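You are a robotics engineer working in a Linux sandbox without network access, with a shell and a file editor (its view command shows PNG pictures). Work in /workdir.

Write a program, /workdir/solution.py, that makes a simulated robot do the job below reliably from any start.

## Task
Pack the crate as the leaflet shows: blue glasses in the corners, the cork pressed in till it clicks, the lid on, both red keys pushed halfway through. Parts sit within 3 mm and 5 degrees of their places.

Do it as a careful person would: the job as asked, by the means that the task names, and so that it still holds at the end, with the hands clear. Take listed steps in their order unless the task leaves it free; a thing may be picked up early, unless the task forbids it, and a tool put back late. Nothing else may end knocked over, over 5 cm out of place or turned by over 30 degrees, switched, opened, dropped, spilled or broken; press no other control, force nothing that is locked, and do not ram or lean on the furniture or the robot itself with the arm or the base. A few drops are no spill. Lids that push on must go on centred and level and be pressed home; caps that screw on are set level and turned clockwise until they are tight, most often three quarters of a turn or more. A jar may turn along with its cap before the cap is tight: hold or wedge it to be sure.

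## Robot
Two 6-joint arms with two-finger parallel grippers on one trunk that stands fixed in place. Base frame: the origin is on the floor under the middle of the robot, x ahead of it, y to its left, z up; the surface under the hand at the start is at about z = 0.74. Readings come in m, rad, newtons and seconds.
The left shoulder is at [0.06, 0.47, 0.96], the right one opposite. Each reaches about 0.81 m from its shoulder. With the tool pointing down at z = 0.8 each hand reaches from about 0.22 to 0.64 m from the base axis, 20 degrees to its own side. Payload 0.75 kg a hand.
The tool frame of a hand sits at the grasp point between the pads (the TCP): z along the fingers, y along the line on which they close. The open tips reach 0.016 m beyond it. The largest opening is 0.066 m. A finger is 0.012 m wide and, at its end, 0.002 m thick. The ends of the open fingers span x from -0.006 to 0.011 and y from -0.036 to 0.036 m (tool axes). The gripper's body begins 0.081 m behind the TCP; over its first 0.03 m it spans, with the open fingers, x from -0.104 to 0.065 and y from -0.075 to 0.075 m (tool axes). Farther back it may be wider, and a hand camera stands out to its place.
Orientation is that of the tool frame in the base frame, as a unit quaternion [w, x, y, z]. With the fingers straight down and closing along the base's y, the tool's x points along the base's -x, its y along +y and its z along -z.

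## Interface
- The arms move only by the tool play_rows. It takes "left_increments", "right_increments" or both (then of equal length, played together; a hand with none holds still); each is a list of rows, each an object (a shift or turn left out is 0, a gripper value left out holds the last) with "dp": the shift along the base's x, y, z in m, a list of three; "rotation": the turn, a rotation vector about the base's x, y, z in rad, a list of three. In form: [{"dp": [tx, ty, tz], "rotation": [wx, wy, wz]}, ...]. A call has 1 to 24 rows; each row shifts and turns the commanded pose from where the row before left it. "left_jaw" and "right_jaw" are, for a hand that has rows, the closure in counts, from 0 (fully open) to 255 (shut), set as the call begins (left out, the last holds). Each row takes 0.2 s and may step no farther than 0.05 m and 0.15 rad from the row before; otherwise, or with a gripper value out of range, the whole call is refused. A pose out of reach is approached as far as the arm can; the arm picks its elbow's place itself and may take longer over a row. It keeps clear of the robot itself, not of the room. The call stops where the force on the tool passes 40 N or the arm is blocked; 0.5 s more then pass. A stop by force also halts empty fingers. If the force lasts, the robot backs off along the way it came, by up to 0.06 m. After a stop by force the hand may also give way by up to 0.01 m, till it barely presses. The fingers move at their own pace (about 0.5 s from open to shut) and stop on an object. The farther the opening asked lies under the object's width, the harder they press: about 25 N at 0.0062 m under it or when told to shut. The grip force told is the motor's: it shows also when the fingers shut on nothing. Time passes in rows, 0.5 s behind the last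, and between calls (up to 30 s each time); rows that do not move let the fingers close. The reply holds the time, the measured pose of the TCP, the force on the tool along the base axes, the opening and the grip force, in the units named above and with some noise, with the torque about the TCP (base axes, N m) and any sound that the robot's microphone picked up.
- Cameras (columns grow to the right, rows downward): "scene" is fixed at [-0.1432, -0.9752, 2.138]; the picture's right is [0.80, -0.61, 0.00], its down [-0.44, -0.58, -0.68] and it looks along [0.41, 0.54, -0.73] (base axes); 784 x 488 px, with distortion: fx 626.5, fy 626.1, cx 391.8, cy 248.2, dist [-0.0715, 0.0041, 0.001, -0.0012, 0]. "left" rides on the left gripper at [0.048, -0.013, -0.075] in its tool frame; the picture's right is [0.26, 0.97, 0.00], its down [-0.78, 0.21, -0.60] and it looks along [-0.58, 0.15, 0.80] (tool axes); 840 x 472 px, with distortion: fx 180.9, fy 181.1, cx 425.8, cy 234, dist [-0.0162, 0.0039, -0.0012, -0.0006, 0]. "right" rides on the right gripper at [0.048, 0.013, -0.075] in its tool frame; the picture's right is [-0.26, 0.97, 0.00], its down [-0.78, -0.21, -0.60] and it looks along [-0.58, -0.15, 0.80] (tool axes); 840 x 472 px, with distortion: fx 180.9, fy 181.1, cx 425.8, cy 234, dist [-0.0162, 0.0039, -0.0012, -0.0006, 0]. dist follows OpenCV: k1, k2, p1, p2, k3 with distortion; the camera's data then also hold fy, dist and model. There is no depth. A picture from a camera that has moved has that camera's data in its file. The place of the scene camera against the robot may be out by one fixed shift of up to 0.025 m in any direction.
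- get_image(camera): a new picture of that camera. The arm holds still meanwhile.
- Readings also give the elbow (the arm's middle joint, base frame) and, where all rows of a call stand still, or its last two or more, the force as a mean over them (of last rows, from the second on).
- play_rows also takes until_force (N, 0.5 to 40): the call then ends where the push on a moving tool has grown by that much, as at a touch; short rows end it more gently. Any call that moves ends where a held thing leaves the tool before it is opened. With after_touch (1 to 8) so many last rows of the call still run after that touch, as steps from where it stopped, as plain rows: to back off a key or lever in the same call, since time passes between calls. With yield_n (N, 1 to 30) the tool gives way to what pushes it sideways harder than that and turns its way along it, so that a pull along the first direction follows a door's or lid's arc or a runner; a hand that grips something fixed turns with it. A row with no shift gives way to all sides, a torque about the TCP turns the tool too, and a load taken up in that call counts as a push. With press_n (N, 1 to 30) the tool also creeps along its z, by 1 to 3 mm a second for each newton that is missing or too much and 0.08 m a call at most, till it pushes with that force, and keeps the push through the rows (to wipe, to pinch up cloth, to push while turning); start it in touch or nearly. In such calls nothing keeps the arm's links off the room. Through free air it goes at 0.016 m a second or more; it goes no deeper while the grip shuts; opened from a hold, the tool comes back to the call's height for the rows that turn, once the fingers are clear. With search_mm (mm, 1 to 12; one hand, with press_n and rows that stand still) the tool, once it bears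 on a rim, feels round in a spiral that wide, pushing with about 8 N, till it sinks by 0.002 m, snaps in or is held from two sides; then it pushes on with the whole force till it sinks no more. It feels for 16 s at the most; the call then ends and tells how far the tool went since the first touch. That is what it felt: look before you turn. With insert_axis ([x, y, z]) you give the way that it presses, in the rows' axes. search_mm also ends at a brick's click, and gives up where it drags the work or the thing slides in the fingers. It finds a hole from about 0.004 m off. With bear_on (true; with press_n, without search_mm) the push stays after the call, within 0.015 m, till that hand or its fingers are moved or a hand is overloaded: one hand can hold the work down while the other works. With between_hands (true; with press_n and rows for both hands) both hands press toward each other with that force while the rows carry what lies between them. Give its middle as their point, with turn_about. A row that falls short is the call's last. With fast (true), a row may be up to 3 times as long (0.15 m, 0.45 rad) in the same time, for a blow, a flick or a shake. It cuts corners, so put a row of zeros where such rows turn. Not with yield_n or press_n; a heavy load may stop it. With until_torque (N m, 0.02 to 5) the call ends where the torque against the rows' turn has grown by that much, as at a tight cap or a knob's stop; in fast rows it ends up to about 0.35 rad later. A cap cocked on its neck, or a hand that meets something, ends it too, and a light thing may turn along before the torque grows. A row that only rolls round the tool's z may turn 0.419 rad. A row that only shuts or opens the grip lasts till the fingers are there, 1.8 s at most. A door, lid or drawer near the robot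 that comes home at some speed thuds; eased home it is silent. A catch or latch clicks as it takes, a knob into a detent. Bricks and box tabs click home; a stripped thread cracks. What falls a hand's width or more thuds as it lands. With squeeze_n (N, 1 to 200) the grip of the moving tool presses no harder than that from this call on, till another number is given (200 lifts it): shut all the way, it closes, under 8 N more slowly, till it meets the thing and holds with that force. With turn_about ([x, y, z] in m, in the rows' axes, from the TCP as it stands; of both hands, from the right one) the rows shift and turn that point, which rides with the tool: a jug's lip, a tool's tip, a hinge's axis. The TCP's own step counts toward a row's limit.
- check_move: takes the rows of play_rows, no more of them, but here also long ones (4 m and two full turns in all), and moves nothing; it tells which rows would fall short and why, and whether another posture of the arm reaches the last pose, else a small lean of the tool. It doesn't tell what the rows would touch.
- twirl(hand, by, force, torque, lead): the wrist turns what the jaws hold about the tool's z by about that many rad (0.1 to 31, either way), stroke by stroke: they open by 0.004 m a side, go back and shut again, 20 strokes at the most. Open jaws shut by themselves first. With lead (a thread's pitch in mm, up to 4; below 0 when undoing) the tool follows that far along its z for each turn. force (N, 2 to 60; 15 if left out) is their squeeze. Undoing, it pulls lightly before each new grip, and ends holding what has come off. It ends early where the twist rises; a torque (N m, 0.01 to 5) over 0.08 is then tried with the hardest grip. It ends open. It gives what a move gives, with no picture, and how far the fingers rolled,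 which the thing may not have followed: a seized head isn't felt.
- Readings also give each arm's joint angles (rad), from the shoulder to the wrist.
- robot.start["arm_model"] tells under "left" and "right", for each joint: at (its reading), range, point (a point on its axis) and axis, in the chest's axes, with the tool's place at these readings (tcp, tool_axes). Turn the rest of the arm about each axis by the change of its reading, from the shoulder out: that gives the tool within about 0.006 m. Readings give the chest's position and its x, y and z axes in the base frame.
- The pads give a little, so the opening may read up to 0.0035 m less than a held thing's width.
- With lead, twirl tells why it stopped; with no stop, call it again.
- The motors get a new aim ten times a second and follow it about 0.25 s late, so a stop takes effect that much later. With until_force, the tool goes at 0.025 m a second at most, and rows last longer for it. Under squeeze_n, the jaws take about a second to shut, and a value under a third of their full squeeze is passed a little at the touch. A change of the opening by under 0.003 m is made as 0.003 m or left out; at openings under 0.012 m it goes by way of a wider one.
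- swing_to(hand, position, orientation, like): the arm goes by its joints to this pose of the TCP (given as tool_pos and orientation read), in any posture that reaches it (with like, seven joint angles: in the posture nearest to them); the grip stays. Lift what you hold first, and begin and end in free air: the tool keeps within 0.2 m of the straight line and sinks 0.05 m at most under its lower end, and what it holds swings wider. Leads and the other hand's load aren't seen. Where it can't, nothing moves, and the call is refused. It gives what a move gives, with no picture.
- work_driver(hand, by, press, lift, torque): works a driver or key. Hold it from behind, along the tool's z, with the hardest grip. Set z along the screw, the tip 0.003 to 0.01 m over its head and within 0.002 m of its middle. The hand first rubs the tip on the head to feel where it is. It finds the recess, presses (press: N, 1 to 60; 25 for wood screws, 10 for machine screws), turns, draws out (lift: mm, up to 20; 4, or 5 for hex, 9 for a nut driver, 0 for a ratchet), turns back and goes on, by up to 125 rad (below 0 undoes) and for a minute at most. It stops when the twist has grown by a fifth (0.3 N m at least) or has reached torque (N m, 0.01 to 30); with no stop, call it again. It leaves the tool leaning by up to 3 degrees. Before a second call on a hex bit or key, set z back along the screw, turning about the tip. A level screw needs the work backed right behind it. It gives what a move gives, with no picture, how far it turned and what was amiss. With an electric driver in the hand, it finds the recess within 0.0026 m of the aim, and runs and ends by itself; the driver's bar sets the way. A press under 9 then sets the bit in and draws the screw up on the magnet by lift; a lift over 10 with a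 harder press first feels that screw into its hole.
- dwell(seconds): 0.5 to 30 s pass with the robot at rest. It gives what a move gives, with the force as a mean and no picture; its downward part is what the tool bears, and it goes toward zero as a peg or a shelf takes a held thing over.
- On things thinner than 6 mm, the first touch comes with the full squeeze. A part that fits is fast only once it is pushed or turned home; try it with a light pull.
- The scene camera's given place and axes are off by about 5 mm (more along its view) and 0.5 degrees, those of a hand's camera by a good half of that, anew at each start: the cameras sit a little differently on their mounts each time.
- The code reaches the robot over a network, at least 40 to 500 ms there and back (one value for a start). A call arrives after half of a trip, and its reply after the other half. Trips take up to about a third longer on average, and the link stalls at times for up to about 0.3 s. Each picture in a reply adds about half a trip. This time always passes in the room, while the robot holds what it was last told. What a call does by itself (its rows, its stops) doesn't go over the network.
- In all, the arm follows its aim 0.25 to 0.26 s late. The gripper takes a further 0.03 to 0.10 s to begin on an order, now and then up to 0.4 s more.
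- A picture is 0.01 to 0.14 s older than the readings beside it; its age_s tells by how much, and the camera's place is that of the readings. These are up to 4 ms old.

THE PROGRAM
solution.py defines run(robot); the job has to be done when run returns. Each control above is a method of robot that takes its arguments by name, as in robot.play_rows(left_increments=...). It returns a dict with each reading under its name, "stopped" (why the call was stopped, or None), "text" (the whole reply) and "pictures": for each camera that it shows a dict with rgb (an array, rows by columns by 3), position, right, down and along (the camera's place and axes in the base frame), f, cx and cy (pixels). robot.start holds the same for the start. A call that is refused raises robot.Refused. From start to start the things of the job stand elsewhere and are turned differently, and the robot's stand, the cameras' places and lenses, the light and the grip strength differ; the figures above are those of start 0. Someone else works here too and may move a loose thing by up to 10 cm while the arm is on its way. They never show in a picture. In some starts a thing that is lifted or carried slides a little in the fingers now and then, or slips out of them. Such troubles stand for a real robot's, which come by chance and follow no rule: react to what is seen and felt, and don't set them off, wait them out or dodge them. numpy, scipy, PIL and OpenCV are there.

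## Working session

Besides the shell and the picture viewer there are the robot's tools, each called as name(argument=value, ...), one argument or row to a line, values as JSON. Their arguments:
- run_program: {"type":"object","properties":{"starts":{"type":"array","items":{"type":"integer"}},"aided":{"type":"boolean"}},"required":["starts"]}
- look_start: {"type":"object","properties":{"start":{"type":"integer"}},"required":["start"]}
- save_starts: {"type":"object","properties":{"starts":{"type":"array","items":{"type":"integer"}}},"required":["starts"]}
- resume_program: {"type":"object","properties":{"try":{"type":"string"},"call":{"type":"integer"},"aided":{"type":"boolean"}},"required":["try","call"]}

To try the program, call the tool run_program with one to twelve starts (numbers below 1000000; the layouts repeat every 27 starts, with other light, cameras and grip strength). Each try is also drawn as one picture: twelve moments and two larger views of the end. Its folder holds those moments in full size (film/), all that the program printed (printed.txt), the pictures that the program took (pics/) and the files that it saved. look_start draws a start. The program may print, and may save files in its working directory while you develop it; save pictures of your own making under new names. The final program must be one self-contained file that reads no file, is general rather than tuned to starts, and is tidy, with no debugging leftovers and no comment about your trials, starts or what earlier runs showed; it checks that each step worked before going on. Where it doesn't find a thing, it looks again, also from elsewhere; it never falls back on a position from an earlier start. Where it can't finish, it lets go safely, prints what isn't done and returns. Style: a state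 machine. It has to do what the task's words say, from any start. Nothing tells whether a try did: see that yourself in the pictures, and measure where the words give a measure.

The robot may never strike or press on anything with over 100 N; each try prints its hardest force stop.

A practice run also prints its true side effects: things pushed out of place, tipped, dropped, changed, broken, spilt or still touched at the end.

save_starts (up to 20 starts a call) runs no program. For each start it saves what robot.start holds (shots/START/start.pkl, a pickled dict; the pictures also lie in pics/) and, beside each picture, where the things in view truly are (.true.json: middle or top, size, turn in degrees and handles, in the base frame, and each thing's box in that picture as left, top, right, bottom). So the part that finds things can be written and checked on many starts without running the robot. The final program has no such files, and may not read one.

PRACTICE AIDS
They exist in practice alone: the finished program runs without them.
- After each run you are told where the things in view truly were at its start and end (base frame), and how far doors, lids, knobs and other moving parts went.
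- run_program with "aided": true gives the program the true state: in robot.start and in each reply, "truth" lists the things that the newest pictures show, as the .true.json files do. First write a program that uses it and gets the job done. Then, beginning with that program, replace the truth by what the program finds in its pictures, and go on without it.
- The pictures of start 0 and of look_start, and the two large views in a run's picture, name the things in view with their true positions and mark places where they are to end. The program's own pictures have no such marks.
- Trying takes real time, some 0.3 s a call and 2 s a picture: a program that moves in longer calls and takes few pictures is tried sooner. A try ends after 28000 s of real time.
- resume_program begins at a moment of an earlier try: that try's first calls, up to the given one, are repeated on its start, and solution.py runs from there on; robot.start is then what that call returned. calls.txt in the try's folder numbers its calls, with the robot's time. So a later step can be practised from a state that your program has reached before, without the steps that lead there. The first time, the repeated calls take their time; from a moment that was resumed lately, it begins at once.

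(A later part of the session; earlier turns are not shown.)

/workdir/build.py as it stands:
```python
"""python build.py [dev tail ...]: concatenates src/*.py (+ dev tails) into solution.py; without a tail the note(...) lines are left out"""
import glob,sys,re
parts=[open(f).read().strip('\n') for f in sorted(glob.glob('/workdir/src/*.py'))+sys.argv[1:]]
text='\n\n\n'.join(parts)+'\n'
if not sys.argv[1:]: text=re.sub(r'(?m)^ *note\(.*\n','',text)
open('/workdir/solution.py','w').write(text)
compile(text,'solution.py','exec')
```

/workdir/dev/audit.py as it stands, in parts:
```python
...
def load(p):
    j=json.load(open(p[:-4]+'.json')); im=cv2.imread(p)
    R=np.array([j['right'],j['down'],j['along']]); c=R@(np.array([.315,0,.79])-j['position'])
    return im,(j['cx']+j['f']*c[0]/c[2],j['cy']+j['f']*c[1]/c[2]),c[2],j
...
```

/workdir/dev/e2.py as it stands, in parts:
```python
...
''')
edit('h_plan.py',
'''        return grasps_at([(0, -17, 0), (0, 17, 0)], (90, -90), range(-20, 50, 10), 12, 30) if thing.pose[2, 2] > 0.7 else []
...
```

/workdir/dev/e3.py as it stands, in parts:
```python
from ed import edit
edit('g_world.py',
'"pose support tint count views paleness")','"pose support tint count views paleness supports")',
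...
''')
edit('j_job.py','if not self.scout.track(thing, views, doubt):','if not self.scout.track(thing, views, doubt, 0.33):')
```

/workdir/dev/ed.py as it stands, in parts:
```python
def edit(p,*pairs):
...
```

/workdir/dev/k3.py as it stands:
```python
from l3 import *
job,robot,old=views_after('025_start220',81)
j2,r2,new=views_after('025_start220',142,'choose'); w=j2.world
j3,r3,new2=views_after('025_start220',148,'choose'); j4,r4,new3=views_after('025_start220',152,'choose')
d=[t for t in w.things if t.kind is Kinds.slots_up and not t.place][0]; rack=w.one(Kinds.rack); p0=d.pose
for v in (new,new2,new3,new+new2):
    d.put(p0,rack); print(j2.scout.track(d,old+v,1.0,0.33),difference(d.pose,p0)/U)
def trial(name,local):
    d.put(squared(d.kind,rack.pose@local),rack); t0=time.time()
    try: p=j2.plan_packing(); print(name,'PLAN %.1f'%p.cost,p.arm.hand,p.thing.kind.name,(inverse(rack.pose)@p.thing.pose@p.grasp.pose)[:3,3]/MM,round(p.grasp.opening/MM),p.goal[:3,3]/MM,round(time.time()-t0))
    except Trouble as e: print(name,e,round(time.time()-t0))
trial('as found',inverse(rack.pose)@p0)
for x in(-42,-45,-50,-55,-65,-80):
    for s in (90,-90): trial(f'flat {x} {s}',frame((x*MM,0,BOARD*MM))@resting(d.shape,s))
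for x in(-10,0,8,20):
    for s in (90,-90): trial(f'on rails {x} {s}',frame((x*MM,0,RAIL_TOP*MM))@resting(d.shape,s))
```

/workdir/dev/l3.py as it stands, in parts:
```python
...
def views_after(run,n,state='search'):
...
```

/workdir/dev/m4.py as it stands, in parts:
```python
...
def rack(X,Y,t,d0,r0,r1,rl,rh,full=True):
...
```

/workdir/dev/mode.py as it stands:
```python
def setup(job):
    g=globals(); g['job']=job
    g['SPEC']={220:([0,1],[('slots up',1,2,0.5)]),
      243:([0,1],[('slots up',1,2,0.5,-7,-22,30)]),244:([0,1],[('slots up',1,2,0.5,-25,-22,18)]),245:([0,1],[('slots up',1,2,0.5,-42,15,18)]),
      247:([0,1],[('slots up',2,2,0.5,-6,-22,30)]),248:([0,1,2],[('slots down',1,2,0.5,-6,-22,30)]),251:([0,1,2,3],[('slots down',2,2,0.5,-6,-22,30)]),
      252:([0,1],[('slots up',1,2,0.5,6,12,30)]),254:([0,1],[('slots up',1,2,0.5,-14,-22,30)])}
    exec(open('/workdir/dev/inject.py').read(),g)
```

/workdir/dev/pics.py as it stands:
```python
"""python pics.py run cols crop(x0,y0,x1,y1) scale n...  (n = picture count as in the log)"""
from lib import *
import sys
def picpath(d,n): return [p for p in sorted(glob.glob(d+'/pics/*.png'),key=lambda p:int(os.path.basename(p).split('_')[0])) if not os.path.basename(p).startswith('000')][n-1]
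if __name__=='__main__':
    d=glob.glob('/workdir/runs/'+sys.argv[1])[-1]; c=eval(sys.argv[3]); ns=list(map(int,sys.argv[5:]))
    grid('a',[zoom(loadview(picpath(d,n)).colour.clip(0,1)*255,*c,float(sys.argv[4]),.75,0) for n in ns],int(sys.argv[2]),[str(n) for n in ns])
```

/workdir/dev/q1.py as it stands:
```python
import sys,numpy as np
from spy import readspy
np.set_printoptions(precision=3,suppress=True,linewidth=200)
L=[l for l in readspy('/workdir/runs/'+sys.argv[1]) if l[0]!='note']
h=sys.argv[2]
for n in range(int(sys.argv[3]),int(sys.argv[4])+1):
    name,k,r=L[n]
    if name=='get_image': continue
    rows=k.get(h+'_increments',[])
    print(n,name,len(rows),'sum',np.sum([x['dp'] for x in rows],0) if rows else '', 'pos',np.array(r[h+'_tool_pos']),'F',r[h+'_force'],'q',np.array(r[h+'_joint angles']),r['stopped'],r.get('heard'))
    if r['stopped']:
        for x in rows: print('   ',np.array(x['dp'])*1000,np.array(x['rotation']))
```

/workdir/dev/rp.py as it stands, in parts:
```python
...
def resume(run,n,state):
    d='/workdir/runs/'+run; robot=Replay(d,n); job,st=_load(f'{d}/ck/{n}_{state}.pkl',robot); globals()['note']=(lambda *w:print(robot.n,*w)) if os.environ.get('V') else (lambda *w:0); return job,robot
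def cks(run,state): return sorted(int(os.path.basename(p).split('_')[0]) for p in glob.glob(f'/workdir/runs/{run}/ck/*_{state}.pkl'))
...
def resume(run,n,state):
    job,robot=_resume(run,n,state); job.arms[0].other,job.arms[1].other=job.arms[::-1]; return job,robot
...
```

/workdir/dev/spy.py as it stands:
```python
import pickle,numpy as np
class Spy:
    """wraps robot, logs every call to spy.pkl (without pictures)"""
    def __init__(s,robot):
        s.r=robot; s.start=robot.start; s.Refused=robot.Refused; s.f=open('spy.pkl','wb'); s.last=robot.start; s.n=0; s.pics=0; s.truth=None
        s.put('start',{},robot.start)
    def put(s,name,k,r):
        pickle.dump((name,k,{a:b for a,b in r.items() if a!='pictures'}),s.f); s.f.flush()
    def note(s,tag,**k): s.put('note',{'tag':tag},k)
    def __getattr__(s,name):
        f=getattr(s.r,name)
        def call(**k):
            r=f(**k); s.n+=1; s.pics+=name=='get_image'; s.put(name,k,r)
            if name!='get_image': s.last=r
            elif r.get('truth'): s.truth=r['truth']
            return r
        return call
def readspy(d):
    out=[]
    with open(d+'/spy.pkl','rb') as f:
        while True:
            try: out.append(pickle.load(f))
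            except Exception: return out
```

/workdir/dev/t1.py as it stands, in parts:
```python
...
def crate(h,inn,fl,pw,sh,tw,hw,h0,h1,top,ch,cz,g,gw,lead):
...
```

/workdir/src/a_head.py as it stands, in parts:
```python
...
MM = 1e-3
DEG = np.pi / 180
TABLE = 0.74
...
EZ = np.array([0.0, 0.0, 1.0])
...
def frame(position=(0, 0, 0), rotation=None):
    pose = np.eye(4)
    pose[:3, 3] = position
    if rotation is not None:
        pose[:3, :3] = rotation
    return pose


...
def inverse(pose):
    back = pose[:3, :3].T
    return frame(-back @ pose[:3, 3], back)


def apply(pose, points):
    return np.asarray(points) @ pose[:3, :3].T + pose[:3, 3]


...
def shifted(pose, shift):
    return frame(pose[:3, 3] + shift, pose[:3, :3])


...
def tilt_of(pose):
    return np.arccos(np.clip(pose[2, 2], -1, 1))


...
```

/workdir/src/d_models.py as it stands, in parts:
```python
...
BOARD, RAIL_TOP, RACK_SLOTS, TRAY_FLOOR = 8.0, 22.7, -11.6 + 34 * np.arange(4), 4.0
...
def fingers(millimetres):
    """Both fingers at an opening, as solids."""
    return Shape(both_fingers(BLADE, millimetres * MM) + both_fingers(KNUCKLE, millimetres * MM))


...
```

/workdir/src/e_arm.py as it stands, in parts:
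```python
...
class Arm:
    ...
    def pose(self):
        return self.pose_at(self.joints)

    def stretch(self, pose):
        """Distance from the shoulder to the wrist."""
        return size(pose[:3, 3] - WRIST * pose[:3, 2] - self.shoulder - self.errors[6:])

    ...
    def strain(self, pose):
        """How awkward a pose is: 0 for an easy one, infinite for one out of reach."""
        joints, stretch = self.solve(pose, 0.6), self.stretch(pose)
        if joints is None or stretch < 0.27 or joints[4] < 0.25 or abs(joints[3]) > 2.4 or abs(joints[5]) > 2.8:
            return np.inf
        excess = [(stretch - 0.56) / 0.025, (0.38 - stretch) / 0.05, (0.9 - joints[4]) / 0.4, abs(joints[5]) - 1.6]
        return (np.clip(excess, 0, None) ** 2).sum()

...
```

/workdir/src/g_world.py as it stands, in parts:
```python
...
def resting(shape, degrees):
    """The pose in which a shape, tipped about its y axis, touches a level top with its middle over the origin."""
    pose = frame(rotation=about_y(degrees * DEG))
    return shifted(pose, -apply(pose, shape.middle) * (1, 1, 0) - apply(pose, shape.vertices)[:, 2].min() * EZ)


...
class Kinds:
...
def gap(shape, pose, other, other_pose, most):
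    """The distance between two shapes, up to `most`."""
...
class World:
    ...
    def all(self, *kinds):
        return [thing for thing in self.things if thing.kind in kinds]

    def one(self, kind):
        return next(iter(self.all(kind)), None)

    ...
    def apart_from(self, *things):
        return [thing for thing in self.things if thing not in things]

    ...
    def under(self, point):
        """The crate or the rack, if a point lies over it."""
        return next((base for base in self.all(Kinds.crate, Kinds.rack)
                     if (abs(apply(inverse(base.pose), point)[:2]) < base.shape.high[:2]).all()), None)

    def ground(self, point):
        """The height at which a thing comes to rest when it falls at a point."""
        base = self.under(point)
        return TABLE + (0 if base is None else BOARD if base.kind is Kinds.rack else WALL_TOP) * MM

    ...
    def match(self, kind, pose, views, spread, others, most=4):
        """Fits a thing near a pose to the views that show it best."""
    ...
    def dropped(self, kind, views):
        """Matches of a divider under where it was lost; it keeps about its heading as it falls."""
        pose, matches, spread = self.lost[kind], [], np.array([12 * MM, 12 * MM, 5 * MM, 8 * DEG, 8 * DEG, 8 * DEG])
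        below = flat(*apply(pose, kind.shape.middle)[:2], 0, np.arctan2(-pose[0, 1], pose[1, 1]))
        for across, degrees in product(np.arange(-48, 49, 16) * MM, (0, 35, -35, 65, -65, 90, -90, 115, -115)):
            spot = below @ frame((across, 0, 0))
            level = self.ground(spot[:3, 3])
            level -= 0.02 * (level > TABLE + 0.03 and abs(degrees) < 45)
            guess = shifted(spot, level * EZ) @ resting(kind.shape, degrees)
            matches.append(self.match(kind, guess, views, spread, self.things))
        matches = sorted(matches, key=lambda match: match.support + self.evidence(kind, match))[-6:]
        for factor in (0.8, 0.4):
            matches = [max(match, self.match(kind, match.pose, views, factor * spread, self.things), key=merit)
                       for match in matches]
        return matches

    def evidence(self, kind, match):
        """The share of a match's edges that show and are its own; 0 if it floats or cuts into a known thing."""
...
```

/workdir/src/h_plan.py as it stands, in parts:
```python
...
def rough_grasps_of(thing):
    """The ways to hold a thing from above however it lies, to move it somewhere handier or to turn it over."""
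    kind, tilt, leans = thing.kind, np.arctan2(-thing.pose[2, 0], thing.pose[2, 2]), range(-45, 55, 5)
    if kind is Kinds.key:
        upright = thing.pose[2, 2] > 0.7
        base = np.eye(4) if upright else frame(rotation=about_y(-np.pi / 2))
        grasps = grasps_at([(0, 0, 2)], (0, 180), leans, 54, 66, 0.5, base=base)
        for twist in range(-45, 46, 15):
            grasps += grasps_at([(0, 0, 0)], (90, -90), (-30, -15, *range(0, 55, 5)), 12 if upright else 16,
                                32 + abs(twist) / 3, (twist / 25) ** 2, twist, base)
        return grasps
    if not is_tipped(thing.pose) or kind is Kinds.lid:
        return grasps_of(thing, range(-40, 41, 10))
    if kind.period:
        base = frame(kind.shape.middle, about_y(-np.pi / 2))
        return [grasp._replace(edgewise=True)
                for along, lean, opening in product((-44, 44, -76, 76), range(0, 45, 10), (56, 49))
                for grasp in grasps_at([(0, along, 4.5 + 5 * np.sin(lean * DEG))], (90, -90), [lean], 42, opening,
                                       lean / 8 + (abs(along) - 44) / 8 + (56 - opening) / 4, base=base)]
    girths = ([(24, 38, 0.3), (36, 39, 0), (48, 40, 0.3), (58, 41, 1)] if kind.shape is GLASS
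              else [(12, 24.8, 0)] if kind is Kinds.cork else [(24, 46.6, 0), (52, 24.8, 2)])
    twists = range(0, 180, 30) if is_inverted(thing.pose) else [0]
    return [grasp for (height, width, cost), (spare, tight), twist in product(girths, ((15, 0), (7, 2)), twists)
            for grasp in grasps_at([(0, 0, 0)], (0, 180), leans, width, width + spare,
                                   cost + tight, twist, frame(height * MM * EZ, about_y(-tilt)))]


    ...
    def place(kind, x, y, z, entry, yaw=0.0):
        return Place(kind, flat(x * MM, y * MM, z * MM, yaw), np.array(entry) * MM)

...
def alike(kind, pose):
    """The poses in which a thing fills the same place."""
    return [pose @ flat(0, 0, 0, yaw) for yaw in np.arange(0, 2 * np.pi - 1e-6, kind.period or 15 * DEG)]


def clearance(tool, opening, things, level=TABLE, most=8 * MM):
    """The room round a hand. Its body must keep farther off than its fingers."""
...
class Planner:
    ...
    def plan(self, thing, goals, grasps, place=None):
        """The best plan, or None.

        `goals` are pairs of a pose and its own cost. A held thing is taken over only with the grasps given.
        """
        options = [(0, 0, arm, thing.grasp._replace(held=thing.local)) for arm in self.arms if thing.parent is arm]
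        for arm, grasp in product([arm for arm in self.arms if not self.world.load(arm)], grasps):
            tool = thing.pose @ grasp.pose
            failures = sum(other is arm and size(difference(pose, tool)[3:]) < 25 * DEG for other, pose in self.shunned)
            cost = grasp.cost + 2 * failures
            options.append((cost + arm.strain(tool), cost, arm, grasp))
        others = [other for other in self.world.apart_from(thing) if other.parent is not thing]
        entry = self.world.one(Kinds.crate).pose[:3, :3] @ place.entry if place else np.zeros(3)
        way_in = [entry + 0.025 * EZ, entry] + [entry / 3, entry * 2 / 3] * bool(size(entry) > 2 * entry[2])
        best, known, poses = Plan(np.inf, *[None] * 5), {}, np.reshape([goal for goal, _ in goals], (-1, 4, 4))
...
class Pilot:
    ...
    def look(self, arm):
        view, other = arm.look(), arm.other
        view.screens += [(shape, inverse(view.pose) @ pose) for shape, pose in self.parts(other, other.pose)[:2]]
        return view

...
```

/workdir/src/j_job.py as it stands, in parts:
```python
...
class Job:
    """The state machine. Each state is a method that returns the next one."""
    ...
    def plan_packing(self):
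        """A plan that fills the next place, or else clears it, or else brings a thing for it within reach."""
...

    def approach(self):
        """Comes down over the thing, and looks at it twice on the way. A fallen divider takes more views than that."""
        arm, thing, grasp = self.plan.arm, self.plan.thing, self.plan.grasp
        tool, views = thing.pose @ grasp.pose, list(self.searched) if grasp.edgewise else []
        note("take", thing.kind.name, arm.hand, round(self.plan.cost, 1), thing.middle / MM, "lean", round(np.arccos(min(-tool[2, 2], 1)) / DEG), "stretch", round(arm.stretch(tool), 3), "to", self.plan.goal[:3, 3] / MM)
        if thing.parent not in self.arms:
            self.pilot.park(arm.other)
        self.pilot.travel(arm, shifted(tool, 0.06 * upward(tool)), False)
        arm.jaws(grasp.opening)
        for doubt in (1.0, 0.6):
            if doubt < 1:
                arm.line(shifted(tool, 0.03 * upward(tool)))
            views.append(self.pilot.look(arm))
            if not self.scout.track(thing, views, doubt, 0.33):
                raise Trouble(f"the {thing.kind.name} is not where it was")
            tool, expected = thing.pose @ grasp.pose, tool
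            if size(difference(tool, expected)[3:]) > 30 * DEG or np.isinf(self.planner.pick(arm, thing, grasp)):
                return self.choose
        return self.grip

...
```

```bash
cd /workdir
for s in 243 244 245 247 248 251 252 254; do echo "== $s"; sed -n '/INJECT/,$p' runs/028_start$s/log.txt | grep -E "trouble|found div|take|shut|END" | cut -c1-150 | sed 's/divider with its slots/div/' | awk '{k=$4 $5 $6 $7 $8; if(c[k]++<2) print}' | head -11; done
```

```text
== 243
  79  26  188 trouble: injected slip
  89  28  203 found div up 0.78 1.0 [488.0 329.8 763.8] 89 False
  89  28  203 take div up left 0.2 [548.4 329.2 766.9] lean 0 stretch 0.51 to [345.5 2.5 747.5]
  98  30  233   shut [-0.2 -0.0 0.8 0.1 0.1 0.0] opening 1.8 [1.7 -0.2 5.2]
 125  38  271 take div up left 1.2 [487.9 329.4 763.1] lean 1 stretch 0.469 to [420.0 14.8 911.1]
 142  40  306   shut [0.3 -2.4 0.1 -0.3 0.7 0.3] opening 34.6 [-0.2 1.3 8.1]
 143  40  308 trouble: the fingers missed the div up
 151  42  321 found div up 0.77 1.0 [482.2 328.8 759.3] 76 False
 151  42  321 take div up left 8.9 [482.2 328.8 759.3] lean 15 stretch 0.514 to [420.0 14.8 911.1]
 163  44  354   shut [0.1 -1.7 -5.3 -0.1 0.1 -0.3] opening 41.6 [-0.3 0.3 3.1]
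 167  44  364 take div up right 0.1 [419.3 0.5 925.0] lean 45 stretch 0.498 to [291.2 0.9 747.5]
== 244
  78  26  190 trouble: injected slip
  88  28  207 found div up 0.74 1.0 [494.4 306.8 749.2] 86 False
  88  28  207 take div up left 0.2 [559.3 307.1 769.2] lean 0 stretch 0.527 to [342.6 2.1 747.5]
  97  30  233   shut [-0.0 1.1 -0.3 0.1 -0.4 0.2] opening 2.0 [-2.1 0.3 1.2]
 123  38  272 trouble: the div up is out of reach
 146  46  321 trouble: the div up is out of reach
 270  94  634 END cpu 119.192757364 MB 316
== 245
  80  26  199 trouble: injected slip
  88  28  214 found div up 0.82 1.0 [487.3 305.6 759.3] 92 False
  88  28  214 take div up left 0.2 [560.8 294.5 767.4] lean 0 stretch 0.529 to [343.9 2.1 747.5]
  98  30  245   shut [-0.2 0.3 -0.7 0.1 -0.6 -0.0] opening 2.2 [-0.8 0.0 2.9]
 124  38  285 take div up left 1.0 [487.2 305.0 759.8] lean 7 stretch 0.464 to [420.0 14.8 911.1]
 139  40  320   shut [0.9 -1.0 -5.6 0.0 -0.0 0.2] opening 41.4 [-0.9 -0.1 2.9]
 143  40  330 take div up right 1.1 [420.0 1.8 922.8] lean 45 stretch 0.501 to [288.5 1.8 747.5]
 146  41  337 take div up right 2.6 [422.3 0.7 923.6] lean 41 stretch 0.512 to [288.5 1.8 747.5]
 149  42  341 trouble: the div up is not where it was
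 158  44  368 take div up right 2.7 [419.8 1.6 924.0] lean 45 stretch 0.499 to [288.7 1.6 748.0]
 162  45  376 trouble: the div up is not where it was
== 247
 122  36  249 trouble: injected slip
 147  46  304 trouble: no div up is in sight
 169  54  373 trouble: no div up is in sight
 189  62  441 found div up 0.67 1.0 [241.3 -55.2 840.9] 22 False
 189  62  441 take div up right 0.0 [241.3 -55.2 840.9] lean 22 stretch 0.537 to [289.0 1.4 747.7]
 194  64  478 trouble: the div up is not where it was
 207  68  509 found div up 0.53 1.0 [192.6 -53.8 761.2] 19 False
 226  76  558 found div up 0.61 1.0 [222.0 -7.5 742.0] 92 False
 226  76  558 trouble: the div up is out of reach
 289 100  725 END cpu 217.31612233 MB 320
== 248
 161  46  317 trouble: injected slip
 170  48  332 found div down 0.74 1.0 [570.9 307.9 765.9] 89 False
 170  48  332 take div down left 8.4 [630.6 309.9 769.2] lean 30 stretch 0.572 to [317.5 -28.2 747.5]
 179  50  355   shut [-0.7 1.0 -0.2 -0.0 0.0 0.2] opening 1.9 [3.5 0.8 3.8]
 212  58  413 END cpu 57.768411048 MB 320
== 251
 212  64  431 trouble: injected slip
 224  68  455 trouble: the div down is out of reach
 233  72  472 trouble: the div down is out of reach
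 293  93  600 END cpu 86.957053371 MB 318
== 252
  81  26  189 trouble: injected slip
 106  36  248 take div up left 0.2 [580.4 306.1 769.3] lean 0 stretch 0.544 to [340.8 1.6 748.3]
 118  38  299   shut [0.0 -0.1 -0.6 0.6 -0.5 0.1] opening 1.9 [-4.7 1.7 0.5]
 146  46  337 trouble: no div up is in sight
 169  54  384 trouble: no div up is in sight
 210  70  521 found div up 0.73 1.0 [555.2 306.6 765.6] 40 False
 210  70  521 trouble: the div up is out of reach
 230  78  577 trouble: the div up is out of reach
 293 102  732 END cpu 214.287266659 MB 319
== 254
 102  29  237 trouble: injected slip
 112  31  253 found div up 0.8 1.0 [501.4 303.8 749.6] 90 False
 112  31  253 take div up left 0.2 [573.2 303.6 768.6] lean 0 stretch 0.538 to [343.8 3.1 747.5]
 121  33  277   shut [-0.2 0.6 0.6 -0.0 -0.2 0.2] opening 2.1 [0.8 0.0 3.5]
 146  41  315 trouble: the div up is out of reach
 169  49  363 take div up left 5.7 [500.2 303.6 752.6] lean 9 stretch 0.457 to [420.0 14.8 911.1]
 173  50  381 trouble: the div up is out of reach
 233  74  512 found div up 0.72 1.0 [499.7 303.2 752.4] 97 False
 233  74  512 take div up left 4.2 [499.7 303.2 752.4] lean 7 stretch 0.464 to [420.0 14.8 911.1]
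 260  84  586 take div up left 6.3 [499.9 304.1 753.0] lean 7 stretch 0.465 to [420.0 14.8 911.1]
 266  86  606 take div up left 18.8 [499.6 304.0 749.8] lean 30 stretch 0.436 to [370.0 14.8 911.1]
```

```bash
cd /workdir; awk '$1>=163 && $1<=185' runs/028_start243/log.txt | cut -c1-170 | sed 's/divider with its slots/div/' | head -12;  awk '$1>=139 && $1<=162' runs/028_start245/log.txt | cut -c1-170 | sed 's/divider with its slots/div/' | grep -v "track [^d]"; echo; awk '$1>=212 && $1<=233' runs/028_start251/log.txt | cut -c1-170 | sed 's/divider with its slots/div/' | grep -v "track [^dr]"; echo;  sed -n '/INJECT/,$p' runs/028_start220/log.txt | grep -E "track div|take|shut" | cut -c1-170 | sed 's/divider with its slots/div/' | tail -8; cd dev; python pics.py 028_start245 3 200,0,680,300 1.15 41 42 45
```

```text
 163  44  354   shut [0.1 -1.7 -5.3 -0.1 0.1 -0.3] opening 41.6 [-0.3 0.3 3.1]
 167  44  364   TRUE card divider [351.0 -7.0 769.0] -90.0 0
 167  44  364 take div up right 0.1 [419.3 0.5 925.0] lean 45 stretch 0.498 to [291.2 0.9 747.5]
 170  45  370   track div up 0.57 0.46 tint 1.0 154 [-1.6 -8.5 -3.5 -8.7 2.3 2.7]
 172  46  371   track div up 0.39 0.43 tint 1.0 231 [3.0 -18.1 34.4 -9.3 147.4 97.5]
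 172  46  371 trouble: the div up is not where it was
 179  48  386   track crate 0.76 tint 0.99 503 [0.1 -0.4 0.5 0.0 0.1 0.1]
 179  48  386   track blue glass 0.55 0.47 tint 0.96 80 [1.3 -1.3 -1.4 -0.3 -0.2 -0.0]
 179  48  386   track blue glass 0.62 0.47 tint 0.98 88 [2.1 -2.4 -3.1 -0.3 -0.1 0.0]
 179  48  386   track orange glass 0.69 0.4 tint 0.91 90 [0.9 -0.5 -2.1 -0.3 -0.2 0.0]
 179  48  386   track orange glass 0.57 0.38 tint 0.99 90 [0.4 -0.1 -1.0 -0.2 -0.2 0.0]
 179  48  386   track orange glass 0.61 0.45 tint 0.98 37 [2.0 -1.7 -2.0 0.0 -0.5 0.0]
 139  40  320   shut [0.9 -1.0 -5.6 0.0 -0.0 0.2] opening 41.4 [-0.9 -0.1 2.9]
 143  40  330   TRUE card divider [344.0 4.0 769.0] -90.0 0
 143  40  330 take div up right 1.1 [420.0 1.8 922.8] lean 45 stretch 0.501 to [288.5 1.8 747.5]
 146  41  337   track div up 0.67 0.68 tint 1.0 147 [3.1 -2.7 1.4 -4.6 0.0 0.2]
 146  41  337 take div up right 2.6 [422.3 0.7 923.6] lean 41 stretch 0.512 to [288.5 1.8 747.5]
 149  42  341   track div up 0.53 0.45 tint 1.0 118 [0.4 0.4 -0.6 -4.5 0.6 0.2]
 149  42  341 trouble: the div up is not where it was
 156  44  357 found key 0.78 0.97 [479.8 237.3 756.4] 0 False
 158  44  368   TRUE card divider [344.0 4.0 769.0] -90.0 0
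 158  44  368 take div up right 2.7 [419.8 1.6 924.0] lean 45 stretch 0.499 to [288.7 1.6 748.0]
 162  45  376   track div up 0.48 0.53 tint 1.0 65 [4.5 -26.3 31.6 11.3 -133.4 -119.4]
 162  45  376 trouble: the div up is not where it was

 212  64  431 trouble: injected slip
 224  68  455 trouble: the div down is out of reach
 233  72  472 trouble: the div down is out of reach

 170  56  411   track div up 0.73 0.62 tint 1.0 391 [-0.4 0.5 1.0 -0.8 -1.0 0.0]
 177  56  424   shut [-0.4 -3.0 0.0 0.1 0.2 0.0] opening 41.3 [-3.4 1.6 11.8]
 181  56  435 take div up right 0.8 [419.9 -0.2 925.3] lean 45 stretch 0.499 to [286.2 0.9 747.2]
 184  57  442   track div up 0.79 0.81 tint 1.0 129 [7.2 3.6 -3.5 -3.9 -1.7 -2.5]
 184  57  442 take div up right 3.1 [426.2 3.2 923.2] lean 42 stretch 0.532 to [286.2 0.9 747.2]
 188  58  448   track div up 0.58 0.6 tint 1.0 143 [-3.0 -1.8 2.6 0.0 7.7 5.9]
 190  59  450   track div up 0.7 0.57 tint 1.0 310 [-0.9 -1.6 2.0 4.0 -2.0 -2.1]
 195  59  460   shut [-1.3 -7.3 5.4 0.5 0.8 1.3] opening 2.2 [4.0 0.2 -0.5]
```

View /workdir/v/a.png

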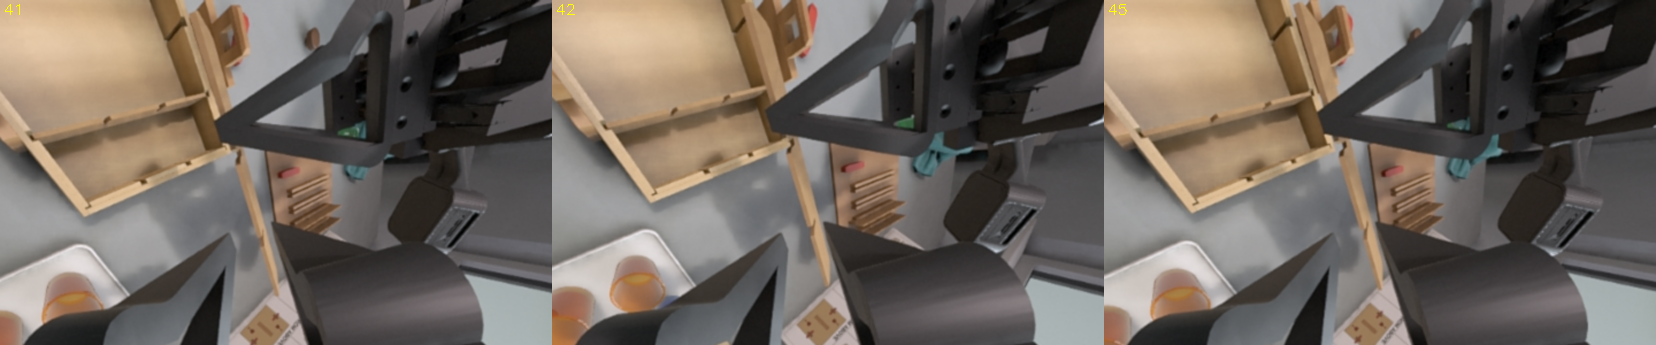

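```bash
cd /workdir/dev; awk '$1>=196 && $1<=224' ../runs/028_start251/log.txt | cut -c1-150 | sed 's/divider with its slots/div/' | grep -v "track [^dr]" | tail -8; cat > k4.py <<'E'
from l3 import *
job,robot=resume('028_start251',224,'choose'); w=job.world
print([(t.kind.name[-8:],getattr(t.parent,'hand',t.parent and t.parent.kind.name),t.place is not None,(t.middle/MM).round()) for t in w.things if t.kind.tight], job.todo[0].kind.name,[a.opening for a in job.arms])
t=w.load(job.arms[0]); 
if t:
  print(t.local.round(3), t.grasp.held.round(3))
  a=job.arms[0]; place=job.todo[0]
  for g in alike(t.kind,job.crate.pose@place.pose):
    e=g@inverse(t.local); print(a.strain(e),a.stretch(e),clearance(e,.014,w.apart_from(t))/MM,e[:3,2])
E
python k4.py
```

```text
 199  63  409   track rack 0.77 tint 1.0 512 [-2.4 -0.7 -0.1 0.1 0.2 -0.1]
 201  64  412   track rack 0.76 tint 1.0 1214 [-0.1 0.5 0.2 -0.1 -0.1 0.0]
 206  64  419   shut [-0.9 0.3 -0.4 -0.4 0.5 0.5] opening 1.9 [4.0 -0.5 3.3]
 210  64  428 INJECT drop div down [610.6 294.3 804.8]
 212  64  431 trouble: injected slip
 224  68  455 trouble: the div down is out of reachTraceback (most recent call last):
  File "/workdir/dev/k4.py", line 3, in <module>
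    print([(t.kind.name[-8:],getattr(t.parent,'hand',t.parent and t.parent.kind.name),t.place is not None,(t.middle/MM).round()) for t in w.things if t.kind.tight], job.todo[0].kind.name,[a.opening for a in job.arms])
                                                                  ^^^^^^^^^^^^^
AttributeError: 'Arm' object has no attribute 'kind'
```

```bash
cd /workdir/dev; sed -i "s/getattr(t.parent,'hand',t.parent and t.parent.kind.name)/getattr(t.parent,'hand',None)/" k4.py; python k4.py; python q1.py 028_start251 left 209 214 | cut -c1-100; python - <<'E'
from spy import readspy
L=[l for l in readspy('/workdir/runs/028_start251') if l[0]!='note']
print([(n,L[n][2].get('left_grip_width'),L[n][2].get('left_finger_force')) for n in range(208,216)])
E
```

```text
[('slots up', None, True, array([344.,  -0., 769.])), ('slots up', None, True, array([289.,  -1., 769.])), ('ots down', None, True, array([317., -28., 769.])), ('ots down', 'left', False, array([437., 449., 958.])), ('lid', None, False, array([ 716., -236.,  756.]))] divider with its slots down [0.0018, 0.066]
[[-0.   0.9 -0.5  0. ]
 [ 1.   0.   0.  -0. ]
 [ 0.  -0.5 -0.9  0. ]
 [ 0.   0.   0.   1. ]] [[-0.   0.9 -0.5  0. ]
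 [ 1.   0.   0.  -0. ]
 [ 0.  -0.5 -0.9  0. ]
 [ 0.   0.   0.   1. ]]
0.025016659712920657 0.4705548310076333 0.5091188934659967 [ 0.5  0.  -0.9]
0.6349610656855366 0.5682691275849076 0.5091188934659967 [-0.5 -0.  -0.9]
209 play_rows 9 sum [-0.03  -0.008 -0.035] pos [0.599 0.288 0.826] F [5.0, -0.6, -0.9] q [ 0.178  0.
210 play_rows 8 sum [-0.006  0.003 -0.055] pos [0.598 0.288 0.796] F [1.5, -0.2, 0.8] q [ 0.178  0.7
211 play_rows 4 sum [0. 0. 0.] pos [0.597 0.288 0.795] F [2.1, -0.4, 1.6] q [ 0.178  0.754  0.     1
212 play_rows 4 sum [0. 0. 0.] pos [0.597 0.288 0.794] F [-1.3, 0.5, 1.5] q [ 0.178  0.756  0.     1
213 play_rows 9 sum [0.006 0.005 0.142] pos [0.6   0.292 0.909] F [0.0, 0.0, -2.6] q [ 0.176  0.565 
214 play_rows 0 sum  pos [0.6   0.294 0.911] F [0.3, -0.8, -1.9] q [ 0.176  0.562  0.     1.356  0.5
[(208, 0.0019, 24.8), (209, 0.0019, 24.3), (210, 0.0019, 24.8), (211, 0.066, 0.1), (212, 0.0019, 25.3), (213, 0.0018, 24.8), (214, 0.0018, 24.9), (215, 0.0018, 25.1)]
```

```bash
cd /workdir/dev; python - <<'E'
from ed import edit
edit('j_job.py',
'''    def approach(self):
        """Comes down over the thing, and looks at it twice on the way. A fallen divider takes more views than that."""
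''','''    def side_views(self):
        """Views of a fallen divider from elsewhere; the hand that takes it cannot judge its tilt alone."""
        if self.plan.thing.parent in self.arms:
            return [self.pilot.look(self.plan.thing.parent)]
        return list(self.searched) if self.plan.grasp.edgewise else []

    def approach(self):
        """Comes down over the thing, and looks at it twice on the way."""
''',
"list(self.searched) if grasp.edgewise else []\n        note","self.side_views()\n        note")
edit('h_plan.py',
"""                for along, lean, opening in product((-44, 44, -76, 76), range(0, 45, 10), (56, 49))""",
"""                for along, lean, opening in product((-44, 44, -72, 72, -81, 81), range(0, 45, 10), (56, 49))""",
"""        `goals` are pairs of a pose and its own cost. A held thing is taken over only with the grasps given.
""","""        `goals` are pairs of a pose and its own cost. A held thing is taken over only with the grasps given;
        one that cannot be stood aside goes on as first planned, though it may sit a little otherwise in the fingers.
""",
"""        options = [(0, 0, arm, thing.grasp._replace(held=thing.local)) for arm in self.arms if thing.parent is arm]
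""","""        options = [(0, 0, arm, thing.grasp._replace(held=held)) for arm in self.arms if thing.parent is arm
                   for held in [thing.local] + [thing.grasp.held] * thing.kind.tight]
""")
edit('g_world.py',
"""        for across, degrees in product(np.arange(-48, 49, 16) * MM, (0, 35, -35, 65, -65, 90, -90, 115, -115)):
            spot = below @ frame((across, 0, 0))
            level = self.ground(spot[:3, 3])
            level -= 0.02 * (level > TABLE + 0.03 and abs(degrees) < 45)
            guess = shifted(spot, level * EZ) @ resting(kind.shape, degrees)
            matches.append(self.match(kind, guess, views, spread, self.things))
""","""        for across, degrees in product(np.arange(-48, 49, 16) * MM, (0, 35, -35, 65, -65, 90, -90, 115, -115)):
            spot = below @ frame((across, 0, 0))
            level, base = self.ground(spot[:3, 3]), self.under(spot[:3, 3])
            levels = [level - 0.02 * (base in self.all(Kinds.crate) and abs(degrees) < 45)]
            levels += [TABLE + RAIL_TOP * MM] * (base in self.all(Kinds.rack) and degrees % 90 == 0)
            guesses = [shifted(spot, level * EZ) @ resting(kind.shape, degrees) for level in levels]
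            matches += [self.match(kind, guess, views, spread, self.things) for guess in guesses]
""")
E
cat > k5.py <<'E'
from l3 import *
import rp,lib
for run,n in [(a.split(':')[0],int(a.split(':')[1])) for a in sys.argv[1:]]:
    n=[k for k in cks(run,'search') if k>=n][0]
    job,robot,views=views_after(run,n); w=job.world; rack=w.one(Kinds.rack); kind=list(w.lost)[0]
    print('==',run,n,len(views),[(t['centre'],t['yaw'],t['tilt']) for t in robot.truth if 'divider' in t['name'] and t['tilt'] not in(0,180)])
    t0=time.time()
    for m in w.dropped(kind,views[:2]):
        l=inverse(rack.pose)@m.pose
        print('  sup %.2f ev %.2f'%(m.support,w.evidence(kind,m)),m.count,apply(m.pose,kind.shape.middle)/MM,'tilt %.0f'%(tilt_of(l)/DEG),'gap %.1f'%(gap(kind.shape,m.pose,rack.shape,rack.pose,.02)/MM))
    print(round(time.time()-t0))
E
python k5.py 028_start247:122 028_start252:81; sed -i 's/^for x in(-42,-45,-50,-55,-65,-80)/for x in(-41,-45,-50)/; s/^for x in(-10,0,8,20)/for x in(20,)/' k3.py; python k3.py | tail -8 | cut -c1-120; python k4.py >/dev/null; python - <<'E'
from l3 import *
job,robot=resume('028_start251',224,'choose'); p=job.plan_packing(); print(p.cost,p.arm.hand,p.place is not None)
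E
```

```text
== 028_start247 124 10 [([0.533, 0.289, 0.764], -98.0, 90)]
  sup 0.74 ev 0.57 125 [540.5 287.5 765.6] tilt 91 gap -0.0
  sup 0.63 ev 0.41 176 [541.  287.2 771.2] tilt 91 gap 1.8
  sup 0.61 ev 0.35 193 [540.9 287.4 770.3] tilt 96 gap -0.3
  sup 0.65 ev 0.40 182 [541.2 287.2 771.3] tilt 91 gap 1.6
  sup 0.74 ev 0.57 125 [540.5 287.5 765.6] tilt 91 gap 0.1
  sup 0.63 ev 0.44 175 [541.  287.5 768.4] tilt 92 gap 1.3
10
== 028_start252 83 10 [([0.553, 0.31, 0.764], -90.0, 46), ([0.578, 0.309, 0.769], -90.0, 5)]
  sup 0.68 ev 0.69 183 [559.9 307.  765.6] tilt 62 gap -1.5
  sup 0.68 ev 0.69 183 [559.9 307.1 765.4] tilt 62 gap -1.5
  sup 0.81 ev 0.57 141 [581.9 306.6 768.2] tilt 4 gap -2.1
  sup 0.76 ev 0.64 138 [555.3 306.8 764.6] tilt 44 gap -2.4
  sup 0.76 ev 0.64 138 [555.2 306.8 764.7] tilt 43 gap -2.3
  sup 0.80 ev 0.60 191 [582.  306.7 772.2] tilt 1 gap 1.9
12
flat -41 90 PLAN 7.0 left divider with its slots up [-41.  86.  26.] 56 [370.   14.8 911.1] 0
flat -41 -90 PLAN 7.0 left divider with its slots up [-41. -86.  26.] 56 [370.   14.8 911.1] 0
flat -45 90 PLAN 7.0 left divider with its slots up [-45.  86.  26.] 56 [370.   14.8 911.1] 0
flat -45 -90 PLAN 7.0 left divider with its slots up [-45. -86.  26.] 56 [370.   14.8 911.1] 0
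flat -50 90 PLAN 7.0 left divider with its slots up [-50.  86.  26.] 56 [370.   14.8 911.1] 0
flat -50 -90 PLAN 8.8 left divider with its slots up [-50. -86.  26.] 49 [370.   14.8 911.1] 0
on rails 20 90 the divider with its slots up is out of reach 1
on rails 20 -90 the divider with its slots up is out of reach 1
5.1090635275278515 left True
```

```bash
cd /workdir; sed -i "s/248:(\[0,1,2\]/248:([0,1,2,3]/" dev/mode.py
python build.py dev/x3.py
```

```text
(no output)
```

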